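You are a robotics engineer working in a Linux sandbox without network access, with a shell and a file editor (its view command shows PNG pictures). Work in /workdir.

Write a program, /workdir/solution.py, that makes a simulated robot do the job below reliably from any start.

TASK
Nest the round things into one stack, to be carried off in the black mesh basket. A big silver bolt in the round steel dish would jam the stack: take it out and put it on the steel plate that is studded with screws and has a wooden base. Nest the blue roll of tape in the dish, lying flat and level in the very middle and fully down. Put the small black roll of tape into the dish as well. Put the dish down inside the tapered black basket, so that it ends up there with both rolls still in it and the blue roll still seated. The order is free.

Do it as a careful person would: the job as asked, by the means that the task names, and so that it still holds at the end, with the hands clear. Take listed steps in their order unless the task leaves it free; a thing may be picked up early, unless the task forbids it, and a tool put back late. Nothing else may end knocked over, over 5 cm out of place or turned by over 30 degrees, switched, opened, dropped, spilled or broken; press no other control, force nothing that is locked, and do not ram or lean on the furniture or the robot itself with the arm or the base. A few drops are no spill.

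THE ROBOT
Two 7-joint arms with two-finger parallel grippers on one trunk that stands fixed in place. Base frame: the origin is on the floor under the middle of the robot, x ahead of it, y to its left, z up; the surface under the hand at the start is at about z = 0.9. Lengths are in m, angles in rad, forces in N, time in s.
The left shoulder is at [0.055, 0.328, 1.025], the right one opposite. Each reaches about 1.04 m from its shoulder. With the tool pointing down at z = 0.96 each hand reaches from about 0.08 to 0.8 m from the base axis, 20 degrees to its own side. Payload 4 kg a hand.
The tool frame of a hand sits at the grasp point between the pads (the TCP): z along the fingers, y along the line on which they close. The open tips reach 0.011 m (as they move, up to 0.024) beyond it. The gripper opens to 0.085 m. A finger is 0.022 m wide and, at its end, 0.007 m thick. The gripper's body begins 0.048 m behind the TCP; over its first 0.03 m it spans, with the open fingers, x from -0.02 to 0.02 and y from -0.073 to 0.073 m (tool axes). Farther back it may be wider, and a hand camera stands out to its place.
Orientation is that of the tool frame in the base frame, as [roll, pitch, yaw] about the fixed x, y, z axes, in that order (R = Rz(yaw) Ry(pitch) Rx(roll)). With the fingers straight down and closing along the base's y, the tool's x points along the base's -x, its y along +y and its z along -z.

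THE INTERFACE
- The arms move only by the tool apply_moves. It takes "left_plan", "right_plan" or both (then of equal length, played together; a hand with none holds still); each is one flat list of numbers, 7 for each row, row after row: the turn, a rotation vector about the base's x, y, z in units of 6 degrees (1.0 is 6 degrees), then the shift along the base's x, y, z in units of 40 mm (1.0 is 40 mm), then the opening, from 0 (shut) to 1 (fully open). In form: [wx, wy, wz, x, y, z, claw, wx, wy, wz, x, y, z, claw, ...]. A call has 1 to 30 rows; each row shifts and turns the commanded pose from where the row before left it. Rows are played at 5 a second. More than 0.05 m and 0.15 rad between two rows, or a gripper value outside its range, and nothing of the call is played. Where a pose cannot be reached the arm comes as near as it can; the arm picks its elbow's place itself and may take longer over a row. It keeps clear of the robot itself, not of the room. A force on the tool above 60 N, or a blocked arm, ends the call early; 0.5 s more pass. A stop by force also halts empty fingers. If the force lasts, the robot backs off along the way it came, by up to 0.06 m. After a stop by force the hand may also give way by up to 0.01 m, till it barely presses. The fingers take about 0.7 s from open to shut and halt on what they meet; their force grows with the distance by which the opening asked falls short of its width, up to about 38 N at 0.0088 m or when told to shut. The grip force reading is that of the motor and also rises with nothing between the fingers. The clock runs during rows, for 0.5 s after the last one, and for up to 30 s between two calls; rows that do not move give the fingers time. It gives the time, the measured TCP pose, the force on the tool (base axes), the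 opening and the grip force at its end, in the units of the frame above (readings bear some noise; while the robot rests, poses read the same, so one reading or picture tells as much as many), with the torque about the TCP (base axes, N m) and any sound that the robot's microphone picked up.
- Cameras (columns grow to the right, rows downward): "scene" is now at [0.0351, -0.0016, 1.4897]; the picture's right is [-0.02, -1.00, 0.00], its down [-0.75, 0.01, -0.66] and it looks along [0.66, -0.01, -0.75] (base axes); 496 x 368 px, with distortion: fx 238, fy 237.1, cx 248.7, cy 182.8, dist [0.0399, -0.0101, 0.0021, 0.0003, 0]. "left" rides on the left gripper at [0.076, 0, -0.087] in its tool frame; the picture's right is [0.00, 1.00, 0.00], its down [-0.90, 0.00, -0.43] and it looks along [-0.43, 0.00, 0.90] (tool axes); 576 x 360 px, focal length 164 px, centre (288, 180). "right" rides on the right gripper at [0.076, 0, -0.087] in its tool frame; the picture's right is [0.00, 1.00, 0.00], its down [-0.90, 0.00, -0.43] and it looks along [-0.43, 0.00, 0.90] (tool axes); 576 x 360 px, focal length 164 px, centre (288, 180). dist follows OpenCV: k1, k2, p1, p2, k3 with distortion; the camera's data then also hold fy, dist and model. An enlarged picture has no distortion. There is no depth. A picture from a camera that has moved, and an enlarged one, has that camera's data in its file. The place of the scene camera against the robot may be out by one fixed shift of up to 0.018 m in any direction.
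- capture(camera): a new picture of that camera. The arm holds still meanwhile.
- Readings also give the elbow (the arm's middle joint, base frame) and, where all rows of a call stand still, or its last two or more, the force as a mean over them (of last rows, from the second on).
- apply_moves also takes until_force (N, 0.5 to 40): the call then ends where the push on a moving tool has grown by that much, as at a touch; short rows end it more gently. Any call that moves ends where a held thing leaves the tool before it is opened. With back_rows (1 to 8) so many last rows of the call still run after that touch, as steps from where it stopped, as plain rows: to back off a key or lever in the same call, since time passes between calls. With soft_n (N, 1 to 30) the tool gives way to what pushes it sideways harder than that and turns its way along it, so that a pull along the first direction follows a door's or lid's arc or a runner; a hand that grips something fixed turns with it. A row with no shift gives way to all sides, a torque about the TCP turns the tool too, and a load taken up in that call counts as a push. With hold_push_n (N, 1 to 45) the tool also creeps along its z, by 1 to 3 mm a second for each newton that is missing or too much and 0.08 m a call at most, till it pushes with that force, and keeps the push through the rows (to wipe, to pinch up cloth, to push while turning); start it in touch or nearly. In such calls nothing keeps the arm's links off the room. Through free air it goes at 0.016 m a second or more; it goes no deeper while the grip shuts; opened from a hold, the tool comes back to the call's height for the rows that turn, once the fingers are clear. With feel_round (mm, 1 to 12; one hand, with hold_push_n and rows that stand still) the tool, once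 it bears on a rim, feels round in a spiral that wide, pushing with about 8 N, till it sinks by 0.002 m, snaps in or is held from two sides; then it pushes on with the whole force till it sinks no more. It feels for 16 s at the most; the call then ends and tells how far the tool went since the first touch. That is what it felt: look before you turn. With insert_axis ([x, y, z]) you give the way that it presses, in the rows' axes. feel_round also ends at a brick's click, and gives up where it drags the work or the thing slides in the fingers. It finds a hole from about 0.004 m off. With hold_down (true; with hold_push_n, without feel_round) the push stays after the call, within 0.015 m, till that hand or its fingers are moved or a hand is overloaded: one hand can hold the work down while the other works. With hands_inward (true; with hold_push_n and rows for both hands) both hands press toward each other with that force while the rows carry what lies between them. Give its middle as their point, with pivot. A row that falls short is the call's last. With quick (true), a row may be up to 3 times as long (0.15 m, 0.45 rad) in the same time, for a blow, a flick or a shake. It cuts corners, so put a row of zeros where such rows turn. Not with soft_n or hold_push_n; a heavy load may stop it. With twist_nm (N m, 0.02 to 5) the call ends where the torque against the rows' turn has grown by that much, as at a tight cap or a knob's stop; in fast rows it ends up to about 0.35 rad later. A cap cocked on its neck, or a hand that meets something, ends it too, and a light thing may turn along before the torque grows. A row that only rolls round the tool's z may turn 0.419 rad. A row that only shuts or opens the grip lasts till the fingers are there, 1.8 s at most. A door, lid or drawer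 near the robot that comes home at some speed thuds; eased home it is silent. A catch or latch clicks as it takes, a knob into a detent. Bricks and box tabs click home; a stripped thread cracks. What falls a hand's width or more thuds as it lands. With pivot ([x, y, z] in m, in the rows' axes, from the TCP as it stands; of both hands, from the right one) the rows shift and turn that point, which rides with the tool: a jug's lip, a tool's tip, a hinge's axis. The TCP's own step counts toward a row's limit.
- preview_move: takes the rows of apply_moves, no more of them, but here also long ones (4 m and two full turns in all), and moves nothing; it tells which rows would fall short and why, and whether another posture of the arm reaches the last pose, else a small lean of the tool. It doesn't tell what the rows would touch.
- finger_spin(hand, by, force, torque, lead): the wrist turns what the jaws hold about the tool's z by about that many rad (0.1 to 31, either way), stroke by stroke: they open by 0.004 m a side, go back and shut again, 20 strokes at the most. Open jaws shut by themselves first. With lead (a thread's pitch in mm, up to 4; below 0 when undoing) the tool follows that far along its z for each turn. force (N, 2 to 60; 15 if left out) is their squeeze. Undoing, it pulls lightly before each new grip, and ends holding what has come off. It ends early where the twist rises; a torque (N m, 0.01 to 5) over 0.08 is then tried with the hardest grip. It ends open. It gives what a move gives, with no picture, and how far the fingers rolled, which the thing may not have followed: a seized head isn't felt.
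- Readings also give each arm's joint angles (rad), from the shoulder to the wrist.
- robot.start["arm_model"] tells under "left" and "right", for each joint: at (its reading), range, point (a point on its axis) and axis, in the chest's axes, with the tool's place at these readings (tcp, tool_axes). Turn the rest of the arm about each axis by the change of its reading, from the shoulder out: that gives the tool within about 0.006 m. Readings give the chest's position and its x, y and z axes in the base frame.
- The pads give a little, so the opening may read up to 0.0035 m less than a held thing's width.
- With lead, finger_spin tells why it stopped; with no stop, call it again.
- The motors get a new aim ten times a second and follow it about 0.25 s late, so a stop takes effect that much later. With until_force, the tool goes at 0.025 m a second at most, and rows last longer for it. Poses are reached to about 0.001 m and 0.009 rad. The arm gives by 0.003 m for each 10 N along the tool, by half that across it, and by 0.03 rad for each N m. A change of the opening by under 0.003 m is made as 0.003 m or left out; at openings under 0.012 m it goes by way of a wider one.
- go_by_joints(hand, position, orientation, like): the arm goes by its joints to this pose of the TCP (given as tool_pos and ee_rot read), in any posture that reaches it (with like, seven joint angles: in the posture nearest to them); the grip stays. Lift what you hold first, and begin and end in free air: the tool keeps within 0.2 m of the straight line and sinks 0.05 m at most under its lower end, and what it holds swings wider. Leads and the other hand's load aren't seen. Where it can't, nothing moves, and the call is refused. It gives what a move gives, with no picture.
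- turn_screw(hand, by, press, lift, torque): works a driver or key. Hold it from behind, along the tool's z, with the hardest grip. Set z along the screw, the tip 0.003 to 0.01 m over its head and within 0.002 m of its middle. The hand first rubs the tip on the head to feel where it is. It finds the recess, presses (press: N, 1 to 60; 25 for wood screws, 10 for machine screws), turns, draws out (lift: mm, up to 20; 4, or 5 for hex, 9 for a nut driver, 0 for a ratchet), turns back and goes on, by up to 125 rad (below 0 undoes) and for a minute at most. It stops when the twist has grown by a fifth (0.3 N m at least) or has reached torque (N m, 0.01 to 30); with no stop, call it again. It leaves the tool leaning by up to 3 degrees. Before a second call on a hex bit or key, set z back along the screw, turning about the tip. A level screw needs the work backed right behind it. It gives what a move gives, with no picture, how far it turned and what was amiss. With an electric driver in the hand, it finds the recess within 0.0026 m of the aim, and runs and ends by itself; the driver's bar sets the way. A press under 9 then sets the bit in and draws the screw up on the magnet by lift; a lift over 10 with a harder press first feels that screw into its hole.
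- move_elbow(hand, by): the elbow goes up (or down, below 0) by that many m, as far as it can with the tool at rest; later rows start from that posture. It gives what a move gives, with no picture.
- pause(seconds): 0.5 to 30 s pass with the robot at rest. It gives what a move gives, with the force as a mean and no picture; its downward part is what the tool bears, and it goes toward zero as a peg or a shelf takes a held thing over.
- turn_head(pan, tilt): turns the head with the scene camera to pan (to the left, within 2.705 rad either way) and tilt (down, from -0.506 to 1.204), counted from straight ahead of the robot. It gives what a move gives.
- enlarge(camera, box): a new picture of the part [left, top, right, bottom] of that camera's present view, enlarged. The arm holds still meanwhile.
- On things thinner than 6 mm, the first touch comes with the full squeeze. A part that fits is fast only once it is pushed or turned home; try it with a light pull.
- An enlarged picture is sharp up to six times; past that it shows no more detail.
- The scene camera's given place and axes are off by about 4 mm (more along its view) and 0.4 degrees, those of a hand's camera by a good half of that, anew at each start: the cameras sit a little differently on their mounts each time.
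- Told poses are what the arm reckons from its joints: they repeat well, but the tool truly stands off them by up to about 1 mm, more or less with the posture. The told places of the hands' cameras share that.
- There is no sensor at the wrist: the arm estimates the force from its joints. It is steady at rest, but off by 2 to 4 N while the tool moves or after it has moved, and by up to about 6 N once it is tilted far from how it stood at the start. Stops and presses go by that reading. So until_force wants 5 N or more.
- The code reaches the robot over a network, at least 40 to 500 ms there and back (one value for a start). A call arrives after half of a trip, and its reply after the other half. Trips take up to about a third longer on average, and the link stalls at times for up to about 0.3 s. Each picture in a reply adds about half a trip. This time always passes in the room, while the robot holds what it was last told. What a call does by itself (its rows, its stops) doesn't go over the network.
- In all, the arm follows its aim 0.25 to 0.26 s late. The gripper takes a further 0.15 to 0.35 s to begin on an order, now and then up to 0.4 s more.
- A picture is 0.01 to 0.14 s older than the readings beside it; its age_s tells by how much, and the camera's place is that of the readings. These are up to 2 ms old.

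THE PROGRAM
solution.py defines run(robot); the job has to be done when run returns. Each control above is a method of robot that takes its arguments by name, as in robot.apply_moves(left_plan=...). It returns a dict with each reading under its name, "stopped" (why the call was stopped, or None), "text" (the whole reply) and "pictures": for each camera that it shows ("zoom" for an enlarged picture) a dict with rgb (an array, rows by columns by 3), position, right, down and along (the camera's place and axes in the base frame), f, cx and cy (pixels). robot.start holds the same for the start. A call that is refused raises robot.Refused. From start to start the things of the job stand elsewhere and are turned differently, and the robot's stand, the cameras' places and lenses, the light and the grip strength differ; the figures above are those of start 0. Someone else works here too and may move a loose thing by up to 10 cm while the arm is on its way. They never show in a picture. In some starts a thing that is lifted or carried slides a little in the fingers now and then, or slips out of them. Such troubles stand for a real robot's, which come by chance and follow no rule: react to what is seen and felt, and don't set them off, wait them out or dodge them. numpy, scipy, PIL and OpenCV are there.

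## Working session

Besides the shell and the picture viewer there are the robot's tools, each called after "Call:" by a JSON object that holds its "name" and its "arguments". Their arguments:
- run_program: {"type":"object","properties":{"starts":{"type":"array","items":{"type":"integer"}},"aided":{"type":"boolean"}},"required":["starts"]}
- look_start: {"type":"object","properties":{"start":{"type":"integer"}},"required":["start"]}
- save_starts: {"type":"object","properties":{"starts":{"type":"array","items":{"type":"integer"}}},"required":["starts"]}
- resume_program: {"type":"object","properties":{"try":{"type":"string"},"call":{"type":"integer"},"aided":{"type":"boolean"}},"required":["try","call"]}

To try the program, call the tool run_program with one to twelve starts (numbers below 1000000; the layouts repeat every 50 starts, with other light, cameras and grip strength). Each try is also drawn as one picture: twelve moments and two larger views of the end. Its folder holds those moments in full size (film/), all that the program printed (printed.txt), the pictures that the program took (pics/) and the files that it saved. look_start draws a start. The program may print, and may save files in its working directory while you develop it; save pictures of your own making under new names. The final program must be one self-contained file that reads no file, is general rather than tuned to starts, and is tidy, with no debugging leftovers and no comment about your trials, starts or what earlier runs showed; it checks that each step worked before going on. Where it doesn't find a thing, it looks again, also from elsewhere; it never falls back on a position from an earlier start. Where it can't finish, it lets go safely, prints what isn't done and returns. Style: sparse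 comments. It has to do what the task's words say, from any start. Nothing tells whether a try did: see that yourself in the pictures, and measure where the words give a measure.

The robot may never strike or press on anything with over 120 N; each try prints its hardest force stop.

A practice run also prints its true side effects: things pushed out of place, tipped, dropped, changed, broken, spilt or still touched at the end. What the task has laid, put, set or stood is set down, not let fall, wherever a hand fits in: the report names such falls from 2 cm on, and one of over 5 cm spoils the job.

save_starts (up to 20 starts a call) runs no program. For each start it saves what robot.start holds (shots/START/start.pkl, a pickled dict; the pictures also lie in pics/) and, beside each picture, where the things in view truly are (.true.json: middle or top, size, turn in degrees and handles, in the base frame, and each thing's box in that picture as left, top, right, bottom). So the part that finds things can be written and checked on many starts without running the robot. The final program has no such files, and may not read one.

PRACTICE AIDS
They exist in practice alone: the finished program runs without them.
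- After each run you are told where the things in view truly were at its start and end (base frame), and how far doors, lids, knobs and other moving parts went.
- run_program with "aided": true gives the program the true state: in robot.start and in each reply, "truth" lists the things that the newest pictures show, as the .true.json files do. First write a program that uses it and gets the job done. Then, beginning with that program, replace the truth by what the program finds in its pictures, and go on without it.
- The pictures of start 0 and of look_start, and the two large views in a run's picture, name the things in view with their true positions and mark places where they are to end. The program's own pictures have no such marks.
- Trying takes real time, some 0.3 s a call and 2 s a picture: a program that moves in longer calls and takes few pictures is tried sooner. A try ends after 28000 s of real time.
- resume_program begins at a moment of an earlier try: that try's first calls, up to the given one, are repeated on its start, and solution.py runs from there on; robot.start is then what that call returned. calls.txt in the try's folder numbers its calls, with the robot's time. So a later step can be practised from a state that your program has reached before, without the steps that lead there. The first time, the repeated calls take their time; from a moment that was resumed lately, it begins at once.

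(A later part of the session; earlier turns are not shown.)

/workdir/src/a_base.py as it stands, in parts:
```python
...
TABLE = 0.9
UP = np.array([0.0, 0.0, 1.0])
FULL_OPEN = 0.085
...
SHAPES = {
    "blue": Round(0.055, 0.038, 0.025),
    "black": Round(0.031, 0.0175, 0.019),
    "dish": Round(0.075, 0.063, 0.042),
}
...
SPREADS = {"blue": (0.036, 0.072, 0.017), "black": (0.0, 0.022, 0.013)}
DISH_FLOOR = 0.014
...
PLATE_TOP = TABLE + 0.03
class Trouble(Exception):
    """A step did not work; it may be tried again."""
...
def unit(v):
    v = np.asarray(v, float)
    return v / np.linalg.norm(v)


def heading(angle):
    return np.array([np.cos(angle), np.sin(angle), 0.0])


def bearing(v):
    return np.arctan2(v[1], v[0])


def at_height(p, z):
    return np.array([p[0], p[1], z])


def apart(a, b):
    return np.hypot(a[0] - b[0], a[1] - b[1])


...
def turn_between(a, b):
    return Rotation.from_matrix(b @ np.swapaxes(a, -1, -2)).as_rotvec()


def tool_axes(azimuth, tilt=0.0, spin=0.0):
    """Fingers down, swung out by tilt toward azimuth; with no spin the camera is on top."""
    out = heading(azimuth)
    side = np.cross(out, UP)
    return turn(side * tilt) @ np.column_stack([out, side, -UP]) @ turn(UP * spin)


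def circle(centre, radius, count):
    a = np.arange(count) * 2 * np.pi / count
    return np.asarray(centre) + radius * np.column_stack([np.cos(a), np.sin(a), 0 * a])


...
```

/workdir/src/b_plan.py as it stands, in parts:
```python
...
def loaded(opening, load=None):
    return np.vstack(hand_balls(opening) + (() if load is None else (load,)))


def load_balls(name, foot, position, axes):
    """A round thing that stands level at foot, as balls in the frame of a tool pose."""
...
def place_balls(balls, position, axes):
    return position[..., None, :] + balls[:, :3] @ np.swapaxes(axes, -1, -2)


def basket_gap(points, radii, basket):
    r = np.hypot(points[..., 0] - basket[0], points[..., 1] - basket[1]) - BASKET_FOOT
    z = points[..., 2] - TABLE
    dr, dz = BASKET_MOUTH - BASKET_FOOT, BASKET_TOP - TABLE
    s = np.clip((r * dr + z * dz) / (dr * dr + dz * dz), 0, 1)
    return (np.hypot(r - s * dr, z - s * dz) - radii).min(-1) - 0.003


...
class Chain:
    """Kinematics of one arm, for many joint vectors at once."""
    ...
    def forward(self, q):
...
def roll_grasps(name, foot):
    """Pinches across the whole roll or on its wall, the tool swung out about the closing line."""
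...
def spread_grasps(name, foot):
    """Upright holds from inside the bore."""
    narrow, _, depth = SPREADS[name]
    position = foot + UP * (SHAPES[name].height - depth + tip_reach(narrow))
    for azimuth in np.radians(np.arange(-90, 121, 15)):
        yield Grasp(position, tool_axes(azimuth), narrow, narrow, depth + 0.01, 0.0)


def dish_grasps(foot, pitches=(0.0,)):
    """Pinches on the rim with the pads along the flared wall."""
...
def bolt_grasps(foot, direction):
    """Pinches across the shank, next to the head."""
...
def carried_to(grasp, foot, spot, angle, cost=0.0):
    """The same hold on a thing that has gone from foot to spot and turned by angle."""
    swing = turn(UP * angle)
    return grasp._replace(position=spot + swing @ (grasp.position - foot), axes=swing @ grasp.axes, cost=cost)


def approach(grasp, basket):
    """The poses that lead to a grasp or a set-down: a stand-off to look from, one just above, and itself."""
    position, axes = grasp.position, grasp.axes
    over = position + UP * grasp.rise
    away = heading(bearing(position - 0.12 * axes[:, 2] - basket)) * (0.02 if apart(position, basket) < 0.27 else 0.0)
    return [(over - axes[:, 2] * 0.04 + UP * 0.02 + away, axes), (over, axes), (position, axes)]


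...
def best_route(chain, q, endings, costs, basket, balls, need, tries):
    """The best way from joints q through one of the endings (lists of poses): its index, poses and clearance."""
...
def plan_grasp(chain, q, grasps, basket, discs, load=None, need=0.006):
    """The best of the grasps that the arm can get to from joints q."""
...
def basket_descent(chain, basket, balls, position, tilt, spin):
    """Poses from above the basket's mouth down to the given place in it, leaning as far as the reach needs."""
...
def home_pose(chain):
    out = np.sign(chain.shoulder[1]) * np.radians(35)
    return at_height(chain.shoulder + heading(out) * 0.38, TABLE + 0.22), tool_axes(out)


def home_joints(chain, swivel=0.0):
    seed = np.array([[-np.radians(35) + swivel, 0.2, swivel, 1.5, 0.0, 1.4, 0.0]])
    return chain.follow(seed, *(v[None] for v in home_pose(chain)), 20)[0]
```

```bash
cd /workdir; cat > src/d_arm.py <<'E'
# ---------------------------------------------------------------- moving

class Link:
    """The robot and its newest readings."""

    def __init__(self, robot):
        self.robot = robot
        self.readings = robot.start

    def call(self, control, **arguments):
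        try:
            reply = getattr(self.robot, control)(**arguments)
        except self.robot.Refused as error:
            raise Trouble(f"{control} was refused: {error}") from None
        if "left_tool_pos" in reply:
            self.readings = reply
        return reply

    def enlarge(self, name, camera, points):
        """A picture from the named camera, enlarged on the given points."""
        height, width = camera["rgb"].shape[:2]
        pixels = np.clip(project(camera, points), 0, [width, height])
        middle = (pixels.min(0) + pixels.max(0)) / 2
        half = np.array([width, height]) / 2 * max(*np.ptp(pixels, axis=0) / [width, height], 1 / 6)
        middle = np.clip(middle, half, [width, height] - half)
        box = np.round(np.r_[middle - half, middle + half]).astype(int).tolist()
        return self.call("enlarge", camera=name, box=box)["pictures"]["zoom"]


class Arm:
    def __init__(self, link, side):
        self.link, self.side = link, side
        self.chain = Chain(link.robot.start, side)
        self.opening = FULL_OPEN
        self.load = None
        self.way_out = []
        position, axes = self.pose
        lens = link.robot.start["pictures"][side]
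        self.lens = dict(lens, position=(lens["position"] - position) @ axes,
                         **{key: lens[key] @ axes for key in VIEW_AXES})
        self.lens_shift = np.zeros(3)

    def reading(self, name):
        return np.array(self.link.readings[f"{self.side}_{name}"])

    @property
    def pose(self):
        return self.reading("tool_pos"), Rotation.from_euler("xyz", self.reading("ee_rot")).as_matrix()

    @property
    def joints(self):
        return self.reading("joint angles")

    @property
    def balls(self):
        return loaded(float(np.clip(self.reading("opening"), 0, FULL_OPEN)), self.load)

    def play(self, rows, **options):
        """Gives why the rows were cut short, or None."""
        for i in range(0, len(rows), 30):
            plan = {self.side + "_plan": np.ravel(rows[i:i + 30]).tolist()}
            stopped = self.link.call("apply_moves", **plan, **options)["stopped"]
            if stopped:
                return stopped
        return None

    def row(self, swing=(0, 0, 0), shift=(0, 0, 0)):
        return np.r_[np.divide(swing, np.radians(6)), np.divide(shift, 0.04), self.opening / FULL_OPEN]

    def rows_through(self, poses, pace):
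        (position, axes), rows = self.pose, []
        for goal, goal_axes in poses:
            swing, shift = turn_between(axes, goal_axes), goal - position
            count = int(max(np.linalg.norm(shift) / pace, np.linalg.norm(swing) / min(5 * pace, 0.14))) + 1
            rows += [self.row(swing / count, shift / count)] * count
            position, axes = goal, goal_axes
        for end in (0, -1):
            step = rows.pop(end)
            eased = [np.r_[step[:6] * share, step[6]] for share in (0.35, 0.65)]
            rows = eased + rows if end == 0 else rows + eased[::-1]
        return rows

    def go(self, poses, pace=0.032):
        stopped = self.play(self.rows_through(poses, pace) + [self.row()] * 2)
        if stopped:
            raise Trouble(f"the {self.side} arm was stopped: {stopped}")
        if np.linalg.norm(self.pose[0] - poses[-1][0]) > 0.008:
            raise Trouble(f"the {self.side} arm fell short of its aim")

    def settle(self, pose):
        """Goes to a pose and trims off what is left."""
        self.go([pose], 0.012)
        if np.linalg.norm(self.pose[0] - pose[0]) > 0.0006:
            self.go([pose], 0.012)

    def feel(self, poses, force=12):
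        """Moves slowly until a push is felt; gives how far short of the last pose the hand ends."""
        stopped = self.play(self.rows_through(poses, 0.005) + [self.row()], until_force=force)
        if stopped and "as was asked" not in stopped:
            raise Trouble(f"the {self.side} arm was stopped: {stopped}")
        return np.linalg.norm(self.pose[0] - poses[-1][0])

    def jaws(self, opening, steps=1):
        rows = []
        for self.opening in np.linspace(self.opening, opening, steps + 1)[1:]:
            rows.append(self.row())
        self.play(rows + [self.row()] * 2)
        return float(self.reading("opening"))

    def take_posture(self, joints):
        position, axes = (v[0] for v in self.chain.forward(joints[None])[:2])
        self.link.call("go_by_joints", hand=self.side, position=position.tolist(), like=joints.tolist(),
                       orientation=Rotation.from_matrix(axes).as_euler("xyz").tolist())

    def camera(self):
        position, axes = self.pose
        return dict(self.lens, position=position + axes @ self.lens["position"],
                    **{key: axes @ self.lens[key] for key in VIEW_AXES})

    def look(self, points):
        picture = self.link.enlarge(self.side, self.camera(), points)
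        position, axes = self.pose
        return dict(picture, position=picture["position"] + axes @ self.lens_shift,
                    hand=(position, axes, float(self.reading("opening"))))


E
cat > src/c_cam.py <<'E'
# ---------------------------------------------------------------- pictures

VIEW_AXES = ("right", "down", "along")


def project(camera, points):
    offset = np.asarray(points) - camera["position"]
    depth = np.maximum(offset @ camera["along"], 1e-3)
    x, y = offset @ camera["right"] / depth, offset @ camera["down"] / depth
    if camera.get("dist") is not None:
        k1, k2, p1, p2, k3 = camera["dist"]
        r2 = np.minimum(x * x + y * y, 4.0)
        gain = 1 + r2 * (k1 + r2 * (k2 + r2 * k3))
        x, y = x * gain + 2 * p1 * x * y + p2 * (r2 + 2 * x * x), y * gain + p1 * (r2 + 2 * y * y) + 2 * p2 * x * y
    return np.stack([camera["cx"] + camera["f"] * x, camera["cy"] + camera.get("fy", camera["f"]) * y], -1)


E
cat > ex/job_truth.py <<'E'
import pickle
np.set_printoptions(precision=4,suppress=True,linewidth=200)
NAMES={'bolt':"ten millimetre bolt",'plate':"steel test plate",'blue':"masking tape",'dish':"steel parts dish",'black':"insulating tape",'basket':"waste paper basket"}
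class TLink(Link):
    truth={}; log=[]
    def note(s,r):
        if r.get('pictures'):
            s.fresh=set()
        for t in r.get('truth') or []:
            for k,n in NAMES.items():
                if t['name']==n: s.truth[k]=t; s.fresh.add(k)
    def call(s,control,**a):
        r=Link.call(s,control,**a); s.note(r)
        if r.get('stopped'): print('   stopped',s.readings['t'],r['stopped'])
        if 'sound' in r['text'] or 'heard' in r['text']: print('   ',[l for l in r['text'].split('\n') if 'sound' in l or 'heard' in l])
        return r
class Job:
    def __init__(s,robot):
        s.link=TLink(robot); s.link.note(robot.start)
        s.left,s.right=Arm(s.link,'left'),Arm(s.link,'right')
        s.at={k:s.foot(k) for k in NAMES}
    def foot(s,k):
        t=s.link.truth[k]; return at_height(t['centre'],t['foot_top_z'][0])
    def see(s,arm,name,foot,tag=''):
        r,h={'blue':(.075,.025),'black':(.05,.02),'dish':(.09,.042),'bolt':(.05,.02),'plate':(.14,.03),'basket':(.15,.29),'tips':(.06,0)}[name]
        pic=arm.look(np.vstack([circle(foot,r,12),circle(foot+UP*h,r,12)]))
        s.link.log.append(dict(name=name,tag=tag,side=arm.side,pic=pic,truth=dict(s.link.truth),fresh=set(s.link.fresh),guess=foot))
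        if name=='tips': return
        t=s.link.truth[name]
        print(f"{s.link.readings['t']:6.1f} see {name} {tag}",name in s.link.fresh,t['centre'],t['tilt'],t['yaw'],t['foot_top_z'],'tcp',arm.pose[0],'o',arm.reading('opening'),arm.reading('finger_force'),'F',arm.reading('ft_force'))
        return s.foot(name)
    def discs(s,but):
        d=[(s.at[k],SHAPES[k].radius,s.at[k][2]+SHAPES[k].height) for k in SHAPES if k not in but]
        return d
    def travel(s,arm,ending,count):
        for tries in(8,60,300):
            f=best_route(arm.chain,arm.joints,[ending],[0],s.at['basket'],arm.balls,0.006,tries)
            if f and (f[2]>.02 or tries>8): break
        if not f: raise Trouble('no route')
        print('   route gap',f[2])
        arm.go(f[1][:3+count])
    def park(s,arm):
        if arm.way_out: arm.go(arm.way_out,.02); arm.way_out=[]
        s.travel(arm,[home_pose(arm.chain)],1)
        q=home_joints(arm.chain); print('   park',arm.joints-q)
        if abs(arm.joints-q).max()>.5: arm.take_posture(q)
    def enter(s,arm,plan):
        if arm.load is None: arm.jaws(plan.grasp.opening)
        z=plan.grasp.axes[:,2]; print('   plan',arm.side,f'az {np.degrees(bearing(z)):.0f} tilt {np.degrees(np.arccos(-z[2])):.0f} o {plan.grasp.opening} price {plan.price:.2f}')
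        arm.go(plan.route[:4]); arm.way_out=[plan.route[2]]
    def plan(s,arm,grasps,but):
        p=plan_grasp(arm.chain,arm.joints,list(grasps),s.at['basket'],s.discs(but),arm.load)
        if p is None: raise Trouble('no plan')
        return p
    def close_in(s,arm,plan,name):
        s.enter(arm,plan); g=plan.grasp
        for pose,tag in((plan.route[4],'standoff'),(plan.route[4],'over')):
            seen=s.see(arm,name,s.at[name],tag); shift=at_height(seen-s.at[name],0)
            if np.linalg.norm(shift)>.01: s.at[name]=seen; print('MOVED',shift); raise Trouble('moved')
            if tag=='standoff' or np.linalg.norm(shift)>.001: arm.settle((pose[0]+shift,pose[1]))
        s.at[name]=seen
        g=g._replace(position=g.position+shift)
        print('   short',arm.feel([(g.position,g.axes)]),arm.pose[0]-g.position)
        return g
    def lift(s,arm,g):
        up=approach(g,s.at['basket'])[1::-1]; arm.go(up,.012)
    def set_down(s,arm,plan,press=.001):
        s.enter(arm,plan); g=plan.grasp
        arm.settle(plan.route[4])
        print('   short',arm.feel([(g.position-UP*press,g.axes)],9),arm.pose[0]-g.position)
    def bolt(s):
        arm=s.left; d=heading(np.radians(s.link.truth['bolt']['yaw']))
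        plan=s.plan(arm,bolt_grasps(s.at['bolt'],-d),['dish'])
        g=s.close_in(arm,plan,'bolt'); print('   width',arm.jaws(0)); foot=s.at['bolt']
        s.lift(arm,g); s.see(arm,'dish',s.at['dish'],'emptied'); s.see(arm,'bolt',foot+arm.pose[0]-g.position,'held')
        arm.load=np.zeros((0,4))
        lane=np.radians(s.link.truth['plate']['yaw']); spot=at_height(s.at['plate'],PLATE_TOP)
        opts=[carried_to(g,foot,spot,lane+a-bearing(d))._replace(opening=.01) for a in(0,np.pi)]
        plan=s.plan(arm,opts,[]); s.enter(arm,plan); s.see(arm,'plate',s.at['plate'],'standoff')
        arm.settle(plan.route[4]); g=plan.grasp
        print('   short',arm.feel([(g.position-UP*.001,g.axes)],9),arm.pose[0]-g.position)
        arm.jaws(.021,2); arm.load=None; s.lift(arm,g); s.see(arm,'bolt',spot,'placed'); arm.way_out=[]
        s.park(arm)
    def over_basket(s):
        arm=s.right; bk=s.at['basket']
        D=basket_descent(arm.chain,bk,arm.balls,bk+UP*.1,0,0); s.travel(arm,D[:1],1)
        s.at['basket']=at_height(s.see(arm,'basket',bk,'over'),TABLE)
    def dish(s):
        arm=s.right; s.over_basket()
        plan=s.plan(arm,dish_grasps(s.at['dish']),['dish'])
        g=s.close_in(arm,plan,'dish'); print('   width',arm.jaws(0)); foot=s.at['dish']; s.old=foot
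        arm.load=load_balls('dish',foot,g.position,g.axes); s.lift(arm,g); s.see(arm,'dish',foot+arm.pose[0]-g.position,'held'); arm.way_out=[]
        rel=(foot-g.position)@g.axes
        bk=s.at['basket']; u=heading(bearing(bk-arm.chain.shoulder)); spin=np.sign(rel[1])*np.pi/2; tilt=np.radians(12)
        A=tool_axes(bearing(u),tilt,spin); side=-A[:,0]*.008
        end=bk+u*.054+side+UP*(g.position[2]-TABLE+.003); 
        touch=bk+u*.044+side+UP*(.003+.095)
        D=basket_descent(arm.chain,bk,arm.balls,touch,tilt,spin)
        for p,a in D+[(end,A)]: print('     ',p-bk,f'{np.degrees(np.arccos(-a[2,2])):.0f}',basket_gap(place_balls(arm.balls,p,a),arm.balls[:,3],bk))
        s.travel(arm,D,1); s.see(arm,'basket',bk,'withdish'); s.see(arm,'dish',arm.pose[0]+arm.pose[1]@rel,'held2')
        arm.go(D[1:],.015); s.see(arm,'dish',bk,'low')
        for f in(.33,.66,1):
            print('   short',arm.feel([(touch+(end-touch)*f,A)],16)); s.see(arm,'dish',bk,'lower')
        arm.jaws(.026,3); arm.load=None; s.at['dish']=s.see(arm,'dish',bk,'released')
        arm.go([(end+UP*.03-u*.008,A)]+D[-2::-1],.015)
        s.over_basket(); s.see(arm,'dish',s.at['dish'],'inbasket')
    def roll(s,name):
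        G=list(roll_grasps(name,s.at[name])); plans=[]
        s.park(s.right)
        for arm in(s.left,s.right):
            p=plan_grasp(arm.chain,arm.joints,G,s.at['basket'],s.discs([name]))
            if p: plans.append((p.price,arm,p))
        _,arm,plan=min(plans,key=lambda x:x[0])
        g=s.close_in(arm,plan,name); print('   width',arm.jaws(0),g.width); foot=s.at[name]
        arm.load=load_balls(name,foot,g.position,g.axes); s.lift(arm,g); s.see(arm,name,foot+arm.pose[0]-g.position,'held')
        arm.go(arm.way_out,.02); arm.way_out=[]
        spot=s.old+unit(at_height(s.right.chain.shoulder-s.old,0))*max(0,apart(s.old,s.right.chain.shoulder)-.665)
        while apart(spot,s.at['basket'])<.24: spot=spot+unit(spot-s.at['basket'])*.005-np.array([.004,0,0])
        print('   spot',spot)
        opts=[carried_to(g,foot,spot,a) for a in np.radians(np.arange(0,360,10))]
        plan=s.plan(arm,opts,[name]); s.set_down(arm,plan); arm.jaws(g.opening,2); arm.load=None; s.lift(arm,plan.grasp)
        s.at[name]=s.see(arm,name,spot,'staged'); arm.way_out=[]
        if arm is s.left: s.park(arm)
        arm=s.right
        plan=s.plan(arm,spread_grasps(name,s.at[name]),[name])
        g=s.close_in(arm,plan,name); foot=s.at[name]; print('   width',arm.jaws(SPREADS[name][1],4)); s.see(arm,name,foot,'spread')
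        arm.load=load_balls(name,foot,g.position,g.axes); s.lift(arm,g); s.see(arm,name,foot+arm.pose[0]-g.position,'spreadheld'); arm.way_out=[]
        bk=s.at['basket']; end=s.at['dish']+UP*DISH_FLOOR+UP*(g.position[2]-foot[2])
        D=basket_descent(arm.chain,bk,arm.balls,end+UP*.04,0,0); A=D[-1][1]
        s.travel(arm,D,1); s.see(arm,'basket',bk,'withroll'); s.see(arm,name,arm.pose[0]+arm.pose[1]@((foot-g.position)@g.axes),'spreadheld2')
        arm.go(D[1:],.015); arm.settle(D[-1]); s.see(arm,'dish',s.at['dish'],'low'+name); s.see(arm,name,arm.pose[0]+foot-g.position,'spreadheld3')
        print('   short',arm.feel([(end,A)],12),arm.pose[0]-end)
        arm.jaws(SPREADS[name][0],5); arm.load=None
        arm.go(D[-1:],.012); s.see(arm,'dish',s.at['dish'],'after'+name); s.at[name]=s.see(arm,name,s.at['dish'],'after')
        arm.go(D[-2::-1],.02); s.see(arm,'dish',s.at['dish'],'top'+name); s.see(arm,'basket',bk,'top')
def run(robot):
    j=Job(robot)
    try:
        for arm in(j.left,j.right):
            p,a=arm.pose; j.see(arm,'tips',p); arm.go([(p+[-.06,np.sign(p[1])*.1,.02],a)]); arm.take_posture(home_joints(arm.chain)); j.see(arm,'tips',arm.pose[0]); print(j.link.readings['t'],arm.joints)
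        j.link.call('turn_head',pan=0.,tilt=.87)
        S=j.link.call('capture',camera='scene')['pictures']['scene']
        j.link.log.append(dict(name='scene',tag='',pic=S,truth=dict(j.link.truth)))
        for k,r in(('dish',.12),('blue',.1),('black',.1),('plate',.17)):
            j.link.log.append(dict(name='zoom',tag=k,pic=j.link.enlarge('scene',S,circle(j.at[k],r,12)),truth=dict(j.link.truth)))
        for step in(j.bolt,j.dish,lambda:j.roll('blue'),lambda:j.roll('black')):
            for k in range(3):
                try: step(); break
                except Trouble as e:
                    print('TROUBLE',e)
                    if 'moved' not in str(e): raise
                    for arm in(j.left,j.right): j.park(arm)
                    j.link.call('capture',camera='scene'); j.at.update({k:j.foot(k) for k in NAMES})
        j.park(j.right); j.link.call('capture',camera='scene')
    except Trouble as e: print('GAVE UP',e)
    finally: pickle.dump(j.link.log,open('log.pkl','wb'))
E
cat src/a_base.py src/b_plan.py src/c_cam.py src/d_arm.py ex/job_truth.py > solution.py
```

```text
(no output)
```

Call:
{"name": "run_program", "arguments": {"starts": [0], "aided": true}}

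```text
start 0: the program ran to its end; ended at 81 s after 43 calls; force stops 0; side effects: dish is still touched; picture: runs/006_start0/film.png
truly, at the start (base frame, m): ten millimetre bolt middle [0.63, 0.14, 0.923], turned 90.0 degrees; steel test plate middle [0.261, 0.236, 0.916], turned 74.0 degrees; masking tape middle [0.775, 0.204, 0.912], turned 178.0 degrees; steel parts dish middle [0.63, 0.14, 0.921], turned 90.0 degrees; insulating tape middle [0.781, -0.004, 0.909], turned 37.0 degrees; waste paper basket middle [0.634, -0.221, 1.045], turned -13.0 degrees; hex socket screw middle [0.3, 0.272, 0.928], turned 74.0 degrees; gauge spindle middle [0.34, 0.459, 0.937], turned to 0.0 degrees (shut 0.0, open 122.0); red peak hand middle [0.334, 0.452, 0.932], turned to 0.0 degrees (shut 0.0, open 124.0); star screw middle [0.292, 0.243, 0.928], turned 74.0 degrees; big hex bolt middle [0.252, 0.301, 0.928], turned 74.0 degrees; back cover screw middle [0.272, -0.452, 0.941], turned 90.0 degrees; purple case lid middle [0.333, -0.228, 0.909], turned to 190.6 degrees (shut 0.0, open 191.0); torque gauge middle [0.34, 0.46, 0.915], turned 90.0 degrees; slotted screw middle [0.284, 0.214, 0.928], turned 74.0 degrees; middle hex bolt middle [0.236, 0.243, 0.928], turned 74.0 degrees
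truly, at the end (base frame, m): ten millimetre bolt middle [0.261, 0.235, 0.939], turned 73.0 degrees; steel test plate middle [0.261, 0.236, 0.916], turned 74.0 degrees; masking tape middle [0.775, 0.204, 0.912], turned 178.0 degrees; steel parts dish middle [0.615, 0.137, 1.007], turned 93.0 degrees; insulating tape middle [0.781, -0.004, 0.909], turned 37.0 degrees; waste paper basket middle [0.634, -0.221, 1.045], turned -13.0 degrees; spare cross-head screw middle [0.418, 0.099, 0.905], turned 115.0 degrees; gauge spindle middle [0.34, 0.459, 0.937], turned to 0.0 degrees (shut 0.0, open 122.0); red peak hand middle [0.334, 0.452, 0.932], turned to 0.0 degrees (shut 0.0, open 124.0); torque gauge middle [0.34, 0.46, 0.915], turned 90.0 degrees; clear bit cover middle [0.399, -0.021, 0.919], turned to 200.0 degrees (shut 0.0, open 200.0); socket adaptor middle [0.426, -0.067, 0.925], turned 90.0 degrees; sheared bolt head middle [0.47, 0.565, 0.905], turned 105.0 degrees; hex bit middle [0.426, -0.089, 0.925], turned 90.0 degrees; star bit middle [0.403, -0.078, 0.925], turned 90.0 degrees; hex bit middle [0.426, -0.1, 0.925], turned 90.0 degrees
truly, parts that move: gauge spindle turns from 0 (shut) to 122 (open) degrees: 0 at the start, 0 to 0 on the way, 0 at the end; red peak hand turns from 0 (shut) to 124 (open) degrees: 0 at the start, 0 to 0 on the way, 0 at the end; purple case lid turns from 0 (shut) to 191 (open) degrees: 190.6 at the start, 190.6 to 190.6 on the way, 190.6 at the end; shaft clip slides from 0 (shut) to 2 (open) mm: -0 at the start, -0 to -0 on the way, -0 at the end; clear bit cover turns from 0 (shut) to 200 (open) degrees: 200 at the start, 200 to 200 on the way, 200 at the end
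3] 0 90.0 [0.914, 0.931] tcp [0.63   0.137  0.9757] o 0.0304 0.1 F [ 1.5 -0.8  2.9]
   short 0.0007535454677302442 [ 0.0004  0.0004 -0.0005]
   width 0.0097
  39.4 see dish emptied True [0.63, 0.14, 0.921] 0 90.0 [0.9, 0.942] tcp [0.6293 0.1367 1.0363] o 0.0097 37.4 F [ 1.5  0.7 -0.1]
  39.4 see bolt held True [0.63, 0.139, 1.019] 1 89.0 [1.01, 1.028] tcp [0.6293 0.1367 1.0363] o 0.0097 37.4 F [ 1.5  0.7 -0.1]
solution.py:605: RuntimeWarning: invalid value encountered in arccos
  z=plan.grasp.axes[:,2]; print('   plan',arm.side,f'az {np.degrees(bearing(z)):.0f} tilt {np.degrees(np.arccos(-z[2])):.0f} o {plan.grasp.opening} price {plan.price:.2f}')
   plan left az 0 tilt nan o 0.01 price -1.22
  43.9 see plate standoff True [0.261, 0.236, 0.916] 0 74.0 [0.9, 0.933] tcp [0.2604 0.2329 1.0509] o 0.0097 37.9 F [2.  0.6 2.6]
   short 0.0005512990930052624 [ 0.0002 -0.     -0.0005]
  53.7 see bolt placed True [0.261, 0.235, 0.939] 0 73.0 [0.93, 0.947] tcp [0.2602 0.2331 1.0514] o 0.0212 0.1 F [0.1 0.5 1.5]
   route gap 0.08726042199690615
   park [-0.1326  0.0094 -0.1561 -0.0076  0.0234  0.0027 -0.0196]
   route gap 0.03873835611283841
  63.8 see basket over True [0.634, -0.221, 1.045] 0 -13.0 [0.9, 1.19] tcp [ 0.6137 -0.2249  1.2455] o 0.0853 0.0 F [ 2.4 -0.2 -0.4]
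   plan right az 30 tilt 18 o 0.028 price -1.20
  71.2 see dish standoff True [0.63, 0.14, 0.921] 0 90.0 [0.9, 0.942] tcp [0.5555 0.0975 1.0354] o 0.0279 0.1 F [-0.7  1.3 -0.8]
  73.7 see dish over True [0.63, 0.14, 0.921] 0 90.0 [0.9, 0.942] tcp [0.5662 0.1027 0.9773] o 0.0279 0.1 F [ 0.7  0.9 -0.3]
   short 0.0004724312227506246 [ 0.0003  0.0001 -0.0004]
   width 0.0036
  81.1 see dish held True [0.615, 0.137, 1.007] 3 93.0 [0.98, 1.034] tcp [0.5549 0.0971 1.0348] o 0.0036 34.5 F [ 2.4 -0.4 -2.9]
      [0.0379 0.0151 0.483 ] 48 0.09556238412814422
      [0.0379 0.0151 0.448 ] 42 0.0736000031638684
      [0.0379 0.0151 0.413 ] 36 0.055954543717769506
      [0.0379 0.0151 0.378 ] 32 0.0436012175092725
      [0.0379 0.0151 0.343 ] 26 0.038513001297922886
      [0.0418 0.0159 0.308 ] 22 0.03610201692637745
      [0.0457 0.0166 0.273 ] 22 0.03405445013769712
      [0.0457 0.0166 0.238 ] 22 0.03140688523304688
      [0.0457 0.0166 0.203 ] 22 0.028733605899541024
      [0.0457 0.0166 0.168 ] 22 0.026086040994890813
      [0.0457 0.0166 0.133 ] 22 0.023438476090240593
      [0.0418 0.0159 0.098 ] 12 0.015836554970451323
      [0.0516 0.0177 0.0483] 12 0.005696615869460834
TROUBLE no route
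GAVE UP no route
```

```bash
cd /workdir; R=$(ls -d runs/* | tail -1); ls $R; cat $R/printed.txt | cut -c1-190
```

```text
calls.txt
film
film.png
log.pkl
pics
printed.txt
solution.py
10.1 [-0.66   0.143 -0.051  1.464  0.009  1.531  0.   ]
20.1 [-0.649  0.143 -0.037  1.464  0.005  1.531  0.   ]
   plan left az 0 tilt 0 o 0.03 price -1.23
  29.1 see bolt standoff True [0.63, 0.14, 0.923] 0 90.0 [0.914, 0.931] tcp [0.6303 0.1366 1.036 ] o 0.0304 0.1 F [2.2 1.  1.6]
  31.8 see bolt over True [0.63, 0.14, 0.923] 0 90.0 [0.914, 0.931] tcp [0.63   0.137  0.9757] o 0.0304 0.1 F [ 1.5 -0.8  2.9]
   short 0.0007535454677302442 [ 0.0004  0.0004 -0.0005]
   width 0.0097
  39.4 see dish emptied True [0.63, 0.14, 0.921] 0 90.0 [0.9, 0.942] tcp [0.6293 0.1367 1.0363] o 0.0097 37.4 F [ 1.5  0.7 -0.1]
  39.4 see bolt held True [0.63, 0.139, 1.019] 1 89.0 [1.01, 1.028] tcp [0.6293 0.1367 1.0363] o 0.0097 37.4 F [ 1.5  0.7 -0.1]
solution.py:605: RuntimeWarning: invalid value encountered in arccos
  z=plan.grasp.axes[:,2]; print('   plan',arm.side,f'az {np.degrees(bearing(z)):.0f} tilt {np.degrees(np.arccos(-z[2])):.0f} o {plan.grasp.opening} price {plan.price:.2f}')
   plan left az 0 tilt nan o 0.01 price -1.22
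  43.9 see plate standoff True [0.261, 0.236, 0.916] 0 74.0 [0.9, 0.933] tcp [0.2604 0.2329 1.0509] o 0.0097 37.9 F [2.  0.6 2.6]
   short 0.0005512990930052624 [ 0.0002 -0.     -0.0005]
  53.7 see bolt placed True [0.261, 0.235, 0.939] 0 73.0 [0.93, 0.947] tcp [0.2602 0.2331 1.0514] o 0.0212 0.1 F [0.1 0.5 1.5]
   route gap 0.08726042199690615
   park [-0.1326  0.0094 -0.1561 -0.0076  0.0234  0.0027 -0.0196]
   route gap 0.03873835611283841
  63.8 see basket over True [0.634, -0.221, 1.045] 0 -13.0 [0.9, 1.19] tcp [ 0.6137 -0.2249  1.2455] o 0.0853 0.0 F [ 2.4 -0.2 -0.4]
   plan right az 30 tilt 18 o 0.028 price -1.20
  71.2 see dish standoff True [0.63, 0.14, 0.921] 0 90.0 [0.9, 0.942] tcp [0.5555 0.0975 1.0354] o 0.0279 0.1 F [-0.7  1.3 -0.8]
  73.7 see dish over True [0.63, 0.14, 0.921] 0 90.0 [0.9, 0.942] tcp [0.5662 0.1027 0.9773] o 0.0279 0.1 F [ 0.7  0.9 -0.3]
   short 0.0004724312227506246 [ 0.0003  0.0001 -0.0004]
   width 0.0036
  81.1 see dish held True [0.615, 0.137, 1.007] 3 93.0 [0.98, 1.034] tcp [0.5549 0.0971 1.0348] o 0.0036 34.5 F [ 2.4 -0.4 -2.9]
      [0.0379 0.0151 0.483 ] 48 0.09556238412814422
      [0.0379 0.0151 0.448 ] 42 0.0736000031638684
      [0.0379 0.0151 0.413 ] 36 0.055954543717769506
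      [0.0379 0.0151 0.378 ] 32 0.0436012175092725
      [0.0379 0.0151 0.343 ] 26 0.038513001297922886
      [0.0418 0.0159 0.308 ] 22 0.03610201692637745
      [0.0457 0.0166 0.273 ] 22 0.03405445013769712
      [0.0457 0.0166 0.238 ] 22 0.03140688523304688
      [0.0457 0.0166 0.203 ] 22 0.028733605899541024
      [0.0457 0.0166 0.168 ] 22 0.026086040994890813
      [0.0457 0.0166 0.133 ] 22 0.023438476090240593
      [0.0418 0.0159 0.098 ] 12 0.015836554970451323
      [0.0516 0.0177 0.0483] 12 0.005696615869460834
TROUBLE no route
GAVE UP no route
```

```bash
cd /workdir && ls && wc -l src/* ex/* && cat src/a_base.py
```

```text
ex
k0.py
k1.py
mont.py
pics
runs
shots
solution.py
src
start0
t3.py
t_plan.py
t_plan2.py
tab.py
v
   83 src/a_base.py
  330 src/b_plan.py
   17 src/c_cam.py
  126 src/d_arm.py
   24 ex/e1.py
   21 ex/e2.py
   36 ex/e3.py
  156 ex/job_truth.py
   27 ex/kin.py
   44 ex/lib0.py
  864 total
"""Bolt onto the test plate, dish into the basket, then both rolls into the dish."""
from collections import namedtuple

import cv2
import numpy as np
from scipy.optimize import least_squares
from scipy.spatial.transform import Rotation

TABLE = 0.9
UP = np.array([0.0, 0.0, 1.0])
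FULL_OPEN = 0.085
FINGER_WIDTH = 0.022
FOREARM = 0.045
WRIST_TO_TCP = 0.3095
MAX_STRETCH = 0.722

Round = namedtuple("Round", "radius bore height")
SHAPES = {
    "blue": Round(0.055, 0.038, 0.025),
    "black": Round(0.031, 0.0175, 0.019),
    "dish": Round(0.075, 0.063, 0.042),
}
# Holds from inside a roll: opening to go in, opening to hold, depth of the tips.
SPREADS = {"blue": (0.036, 0.072, 0.017), "black": (0.0, 0.022, 0.013)}
DISH_FLOOR = 0.014
DISH_FLARE = np.radians(18)
BASKET_FOOT, BASKET_MOUTH, BASKET_TOP = 0.104, 0.126, TABLE + 0.29
BASKET_FLOOR = TABLE + 0.003
PLATE_TOP = TABLE + 0.03


class Trouble(Exception):
    """A step did not work; it may be tried again."""


# ---------------------------------------------------------------- geometry

def unit(v):
    v = np.asarray(v, float)
    return v / np.linalg.norm(v)


def heading(angle):
    return np.array([np.cos(angle), np.sin(angle), 0.0])


def bearing(v):
    return np.arctan2(v[1], v[0])


def at_height(p, z):
    return np.array([p[0], p[1], z])


def apart(a, b):
    return np.hypot(a[0] - b[0], a[1] - b[1])


def turn(vector):
    return Rotation.from_rotvec(vector).as_matrix()


def turn_between(a, b):
    return Rotation.from_matrix(b @ np.swapaxes(a, -1, -2)).as_rotvec()


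def tool_axes(azimuth, tilt=0.0, spin=0.0):
    """Fingers down, swung out by tilt toward azimuth; with no spin the camera is on top."""
    out = heading(azimuth)
    side = np.cross(out, UP)
    return turn(side * tilt) @ np.column_stack([out, side, -UP]) @ turn(UP * spin)


def circle(centre, radius, count):
    a = np.arange(count) * 2 * np.pi / count
    return np.asarray(centre) + radius * np.column_stack([np.cos(a), np.sin(a), 0 * a])


def tip_reach(opening):
    """How far the finger tips stand beyond the TCP."""
    return np.sqrt(0.0575 ** 2 - (opening / 2 - 0.0055) ** 2) - 0.033
```

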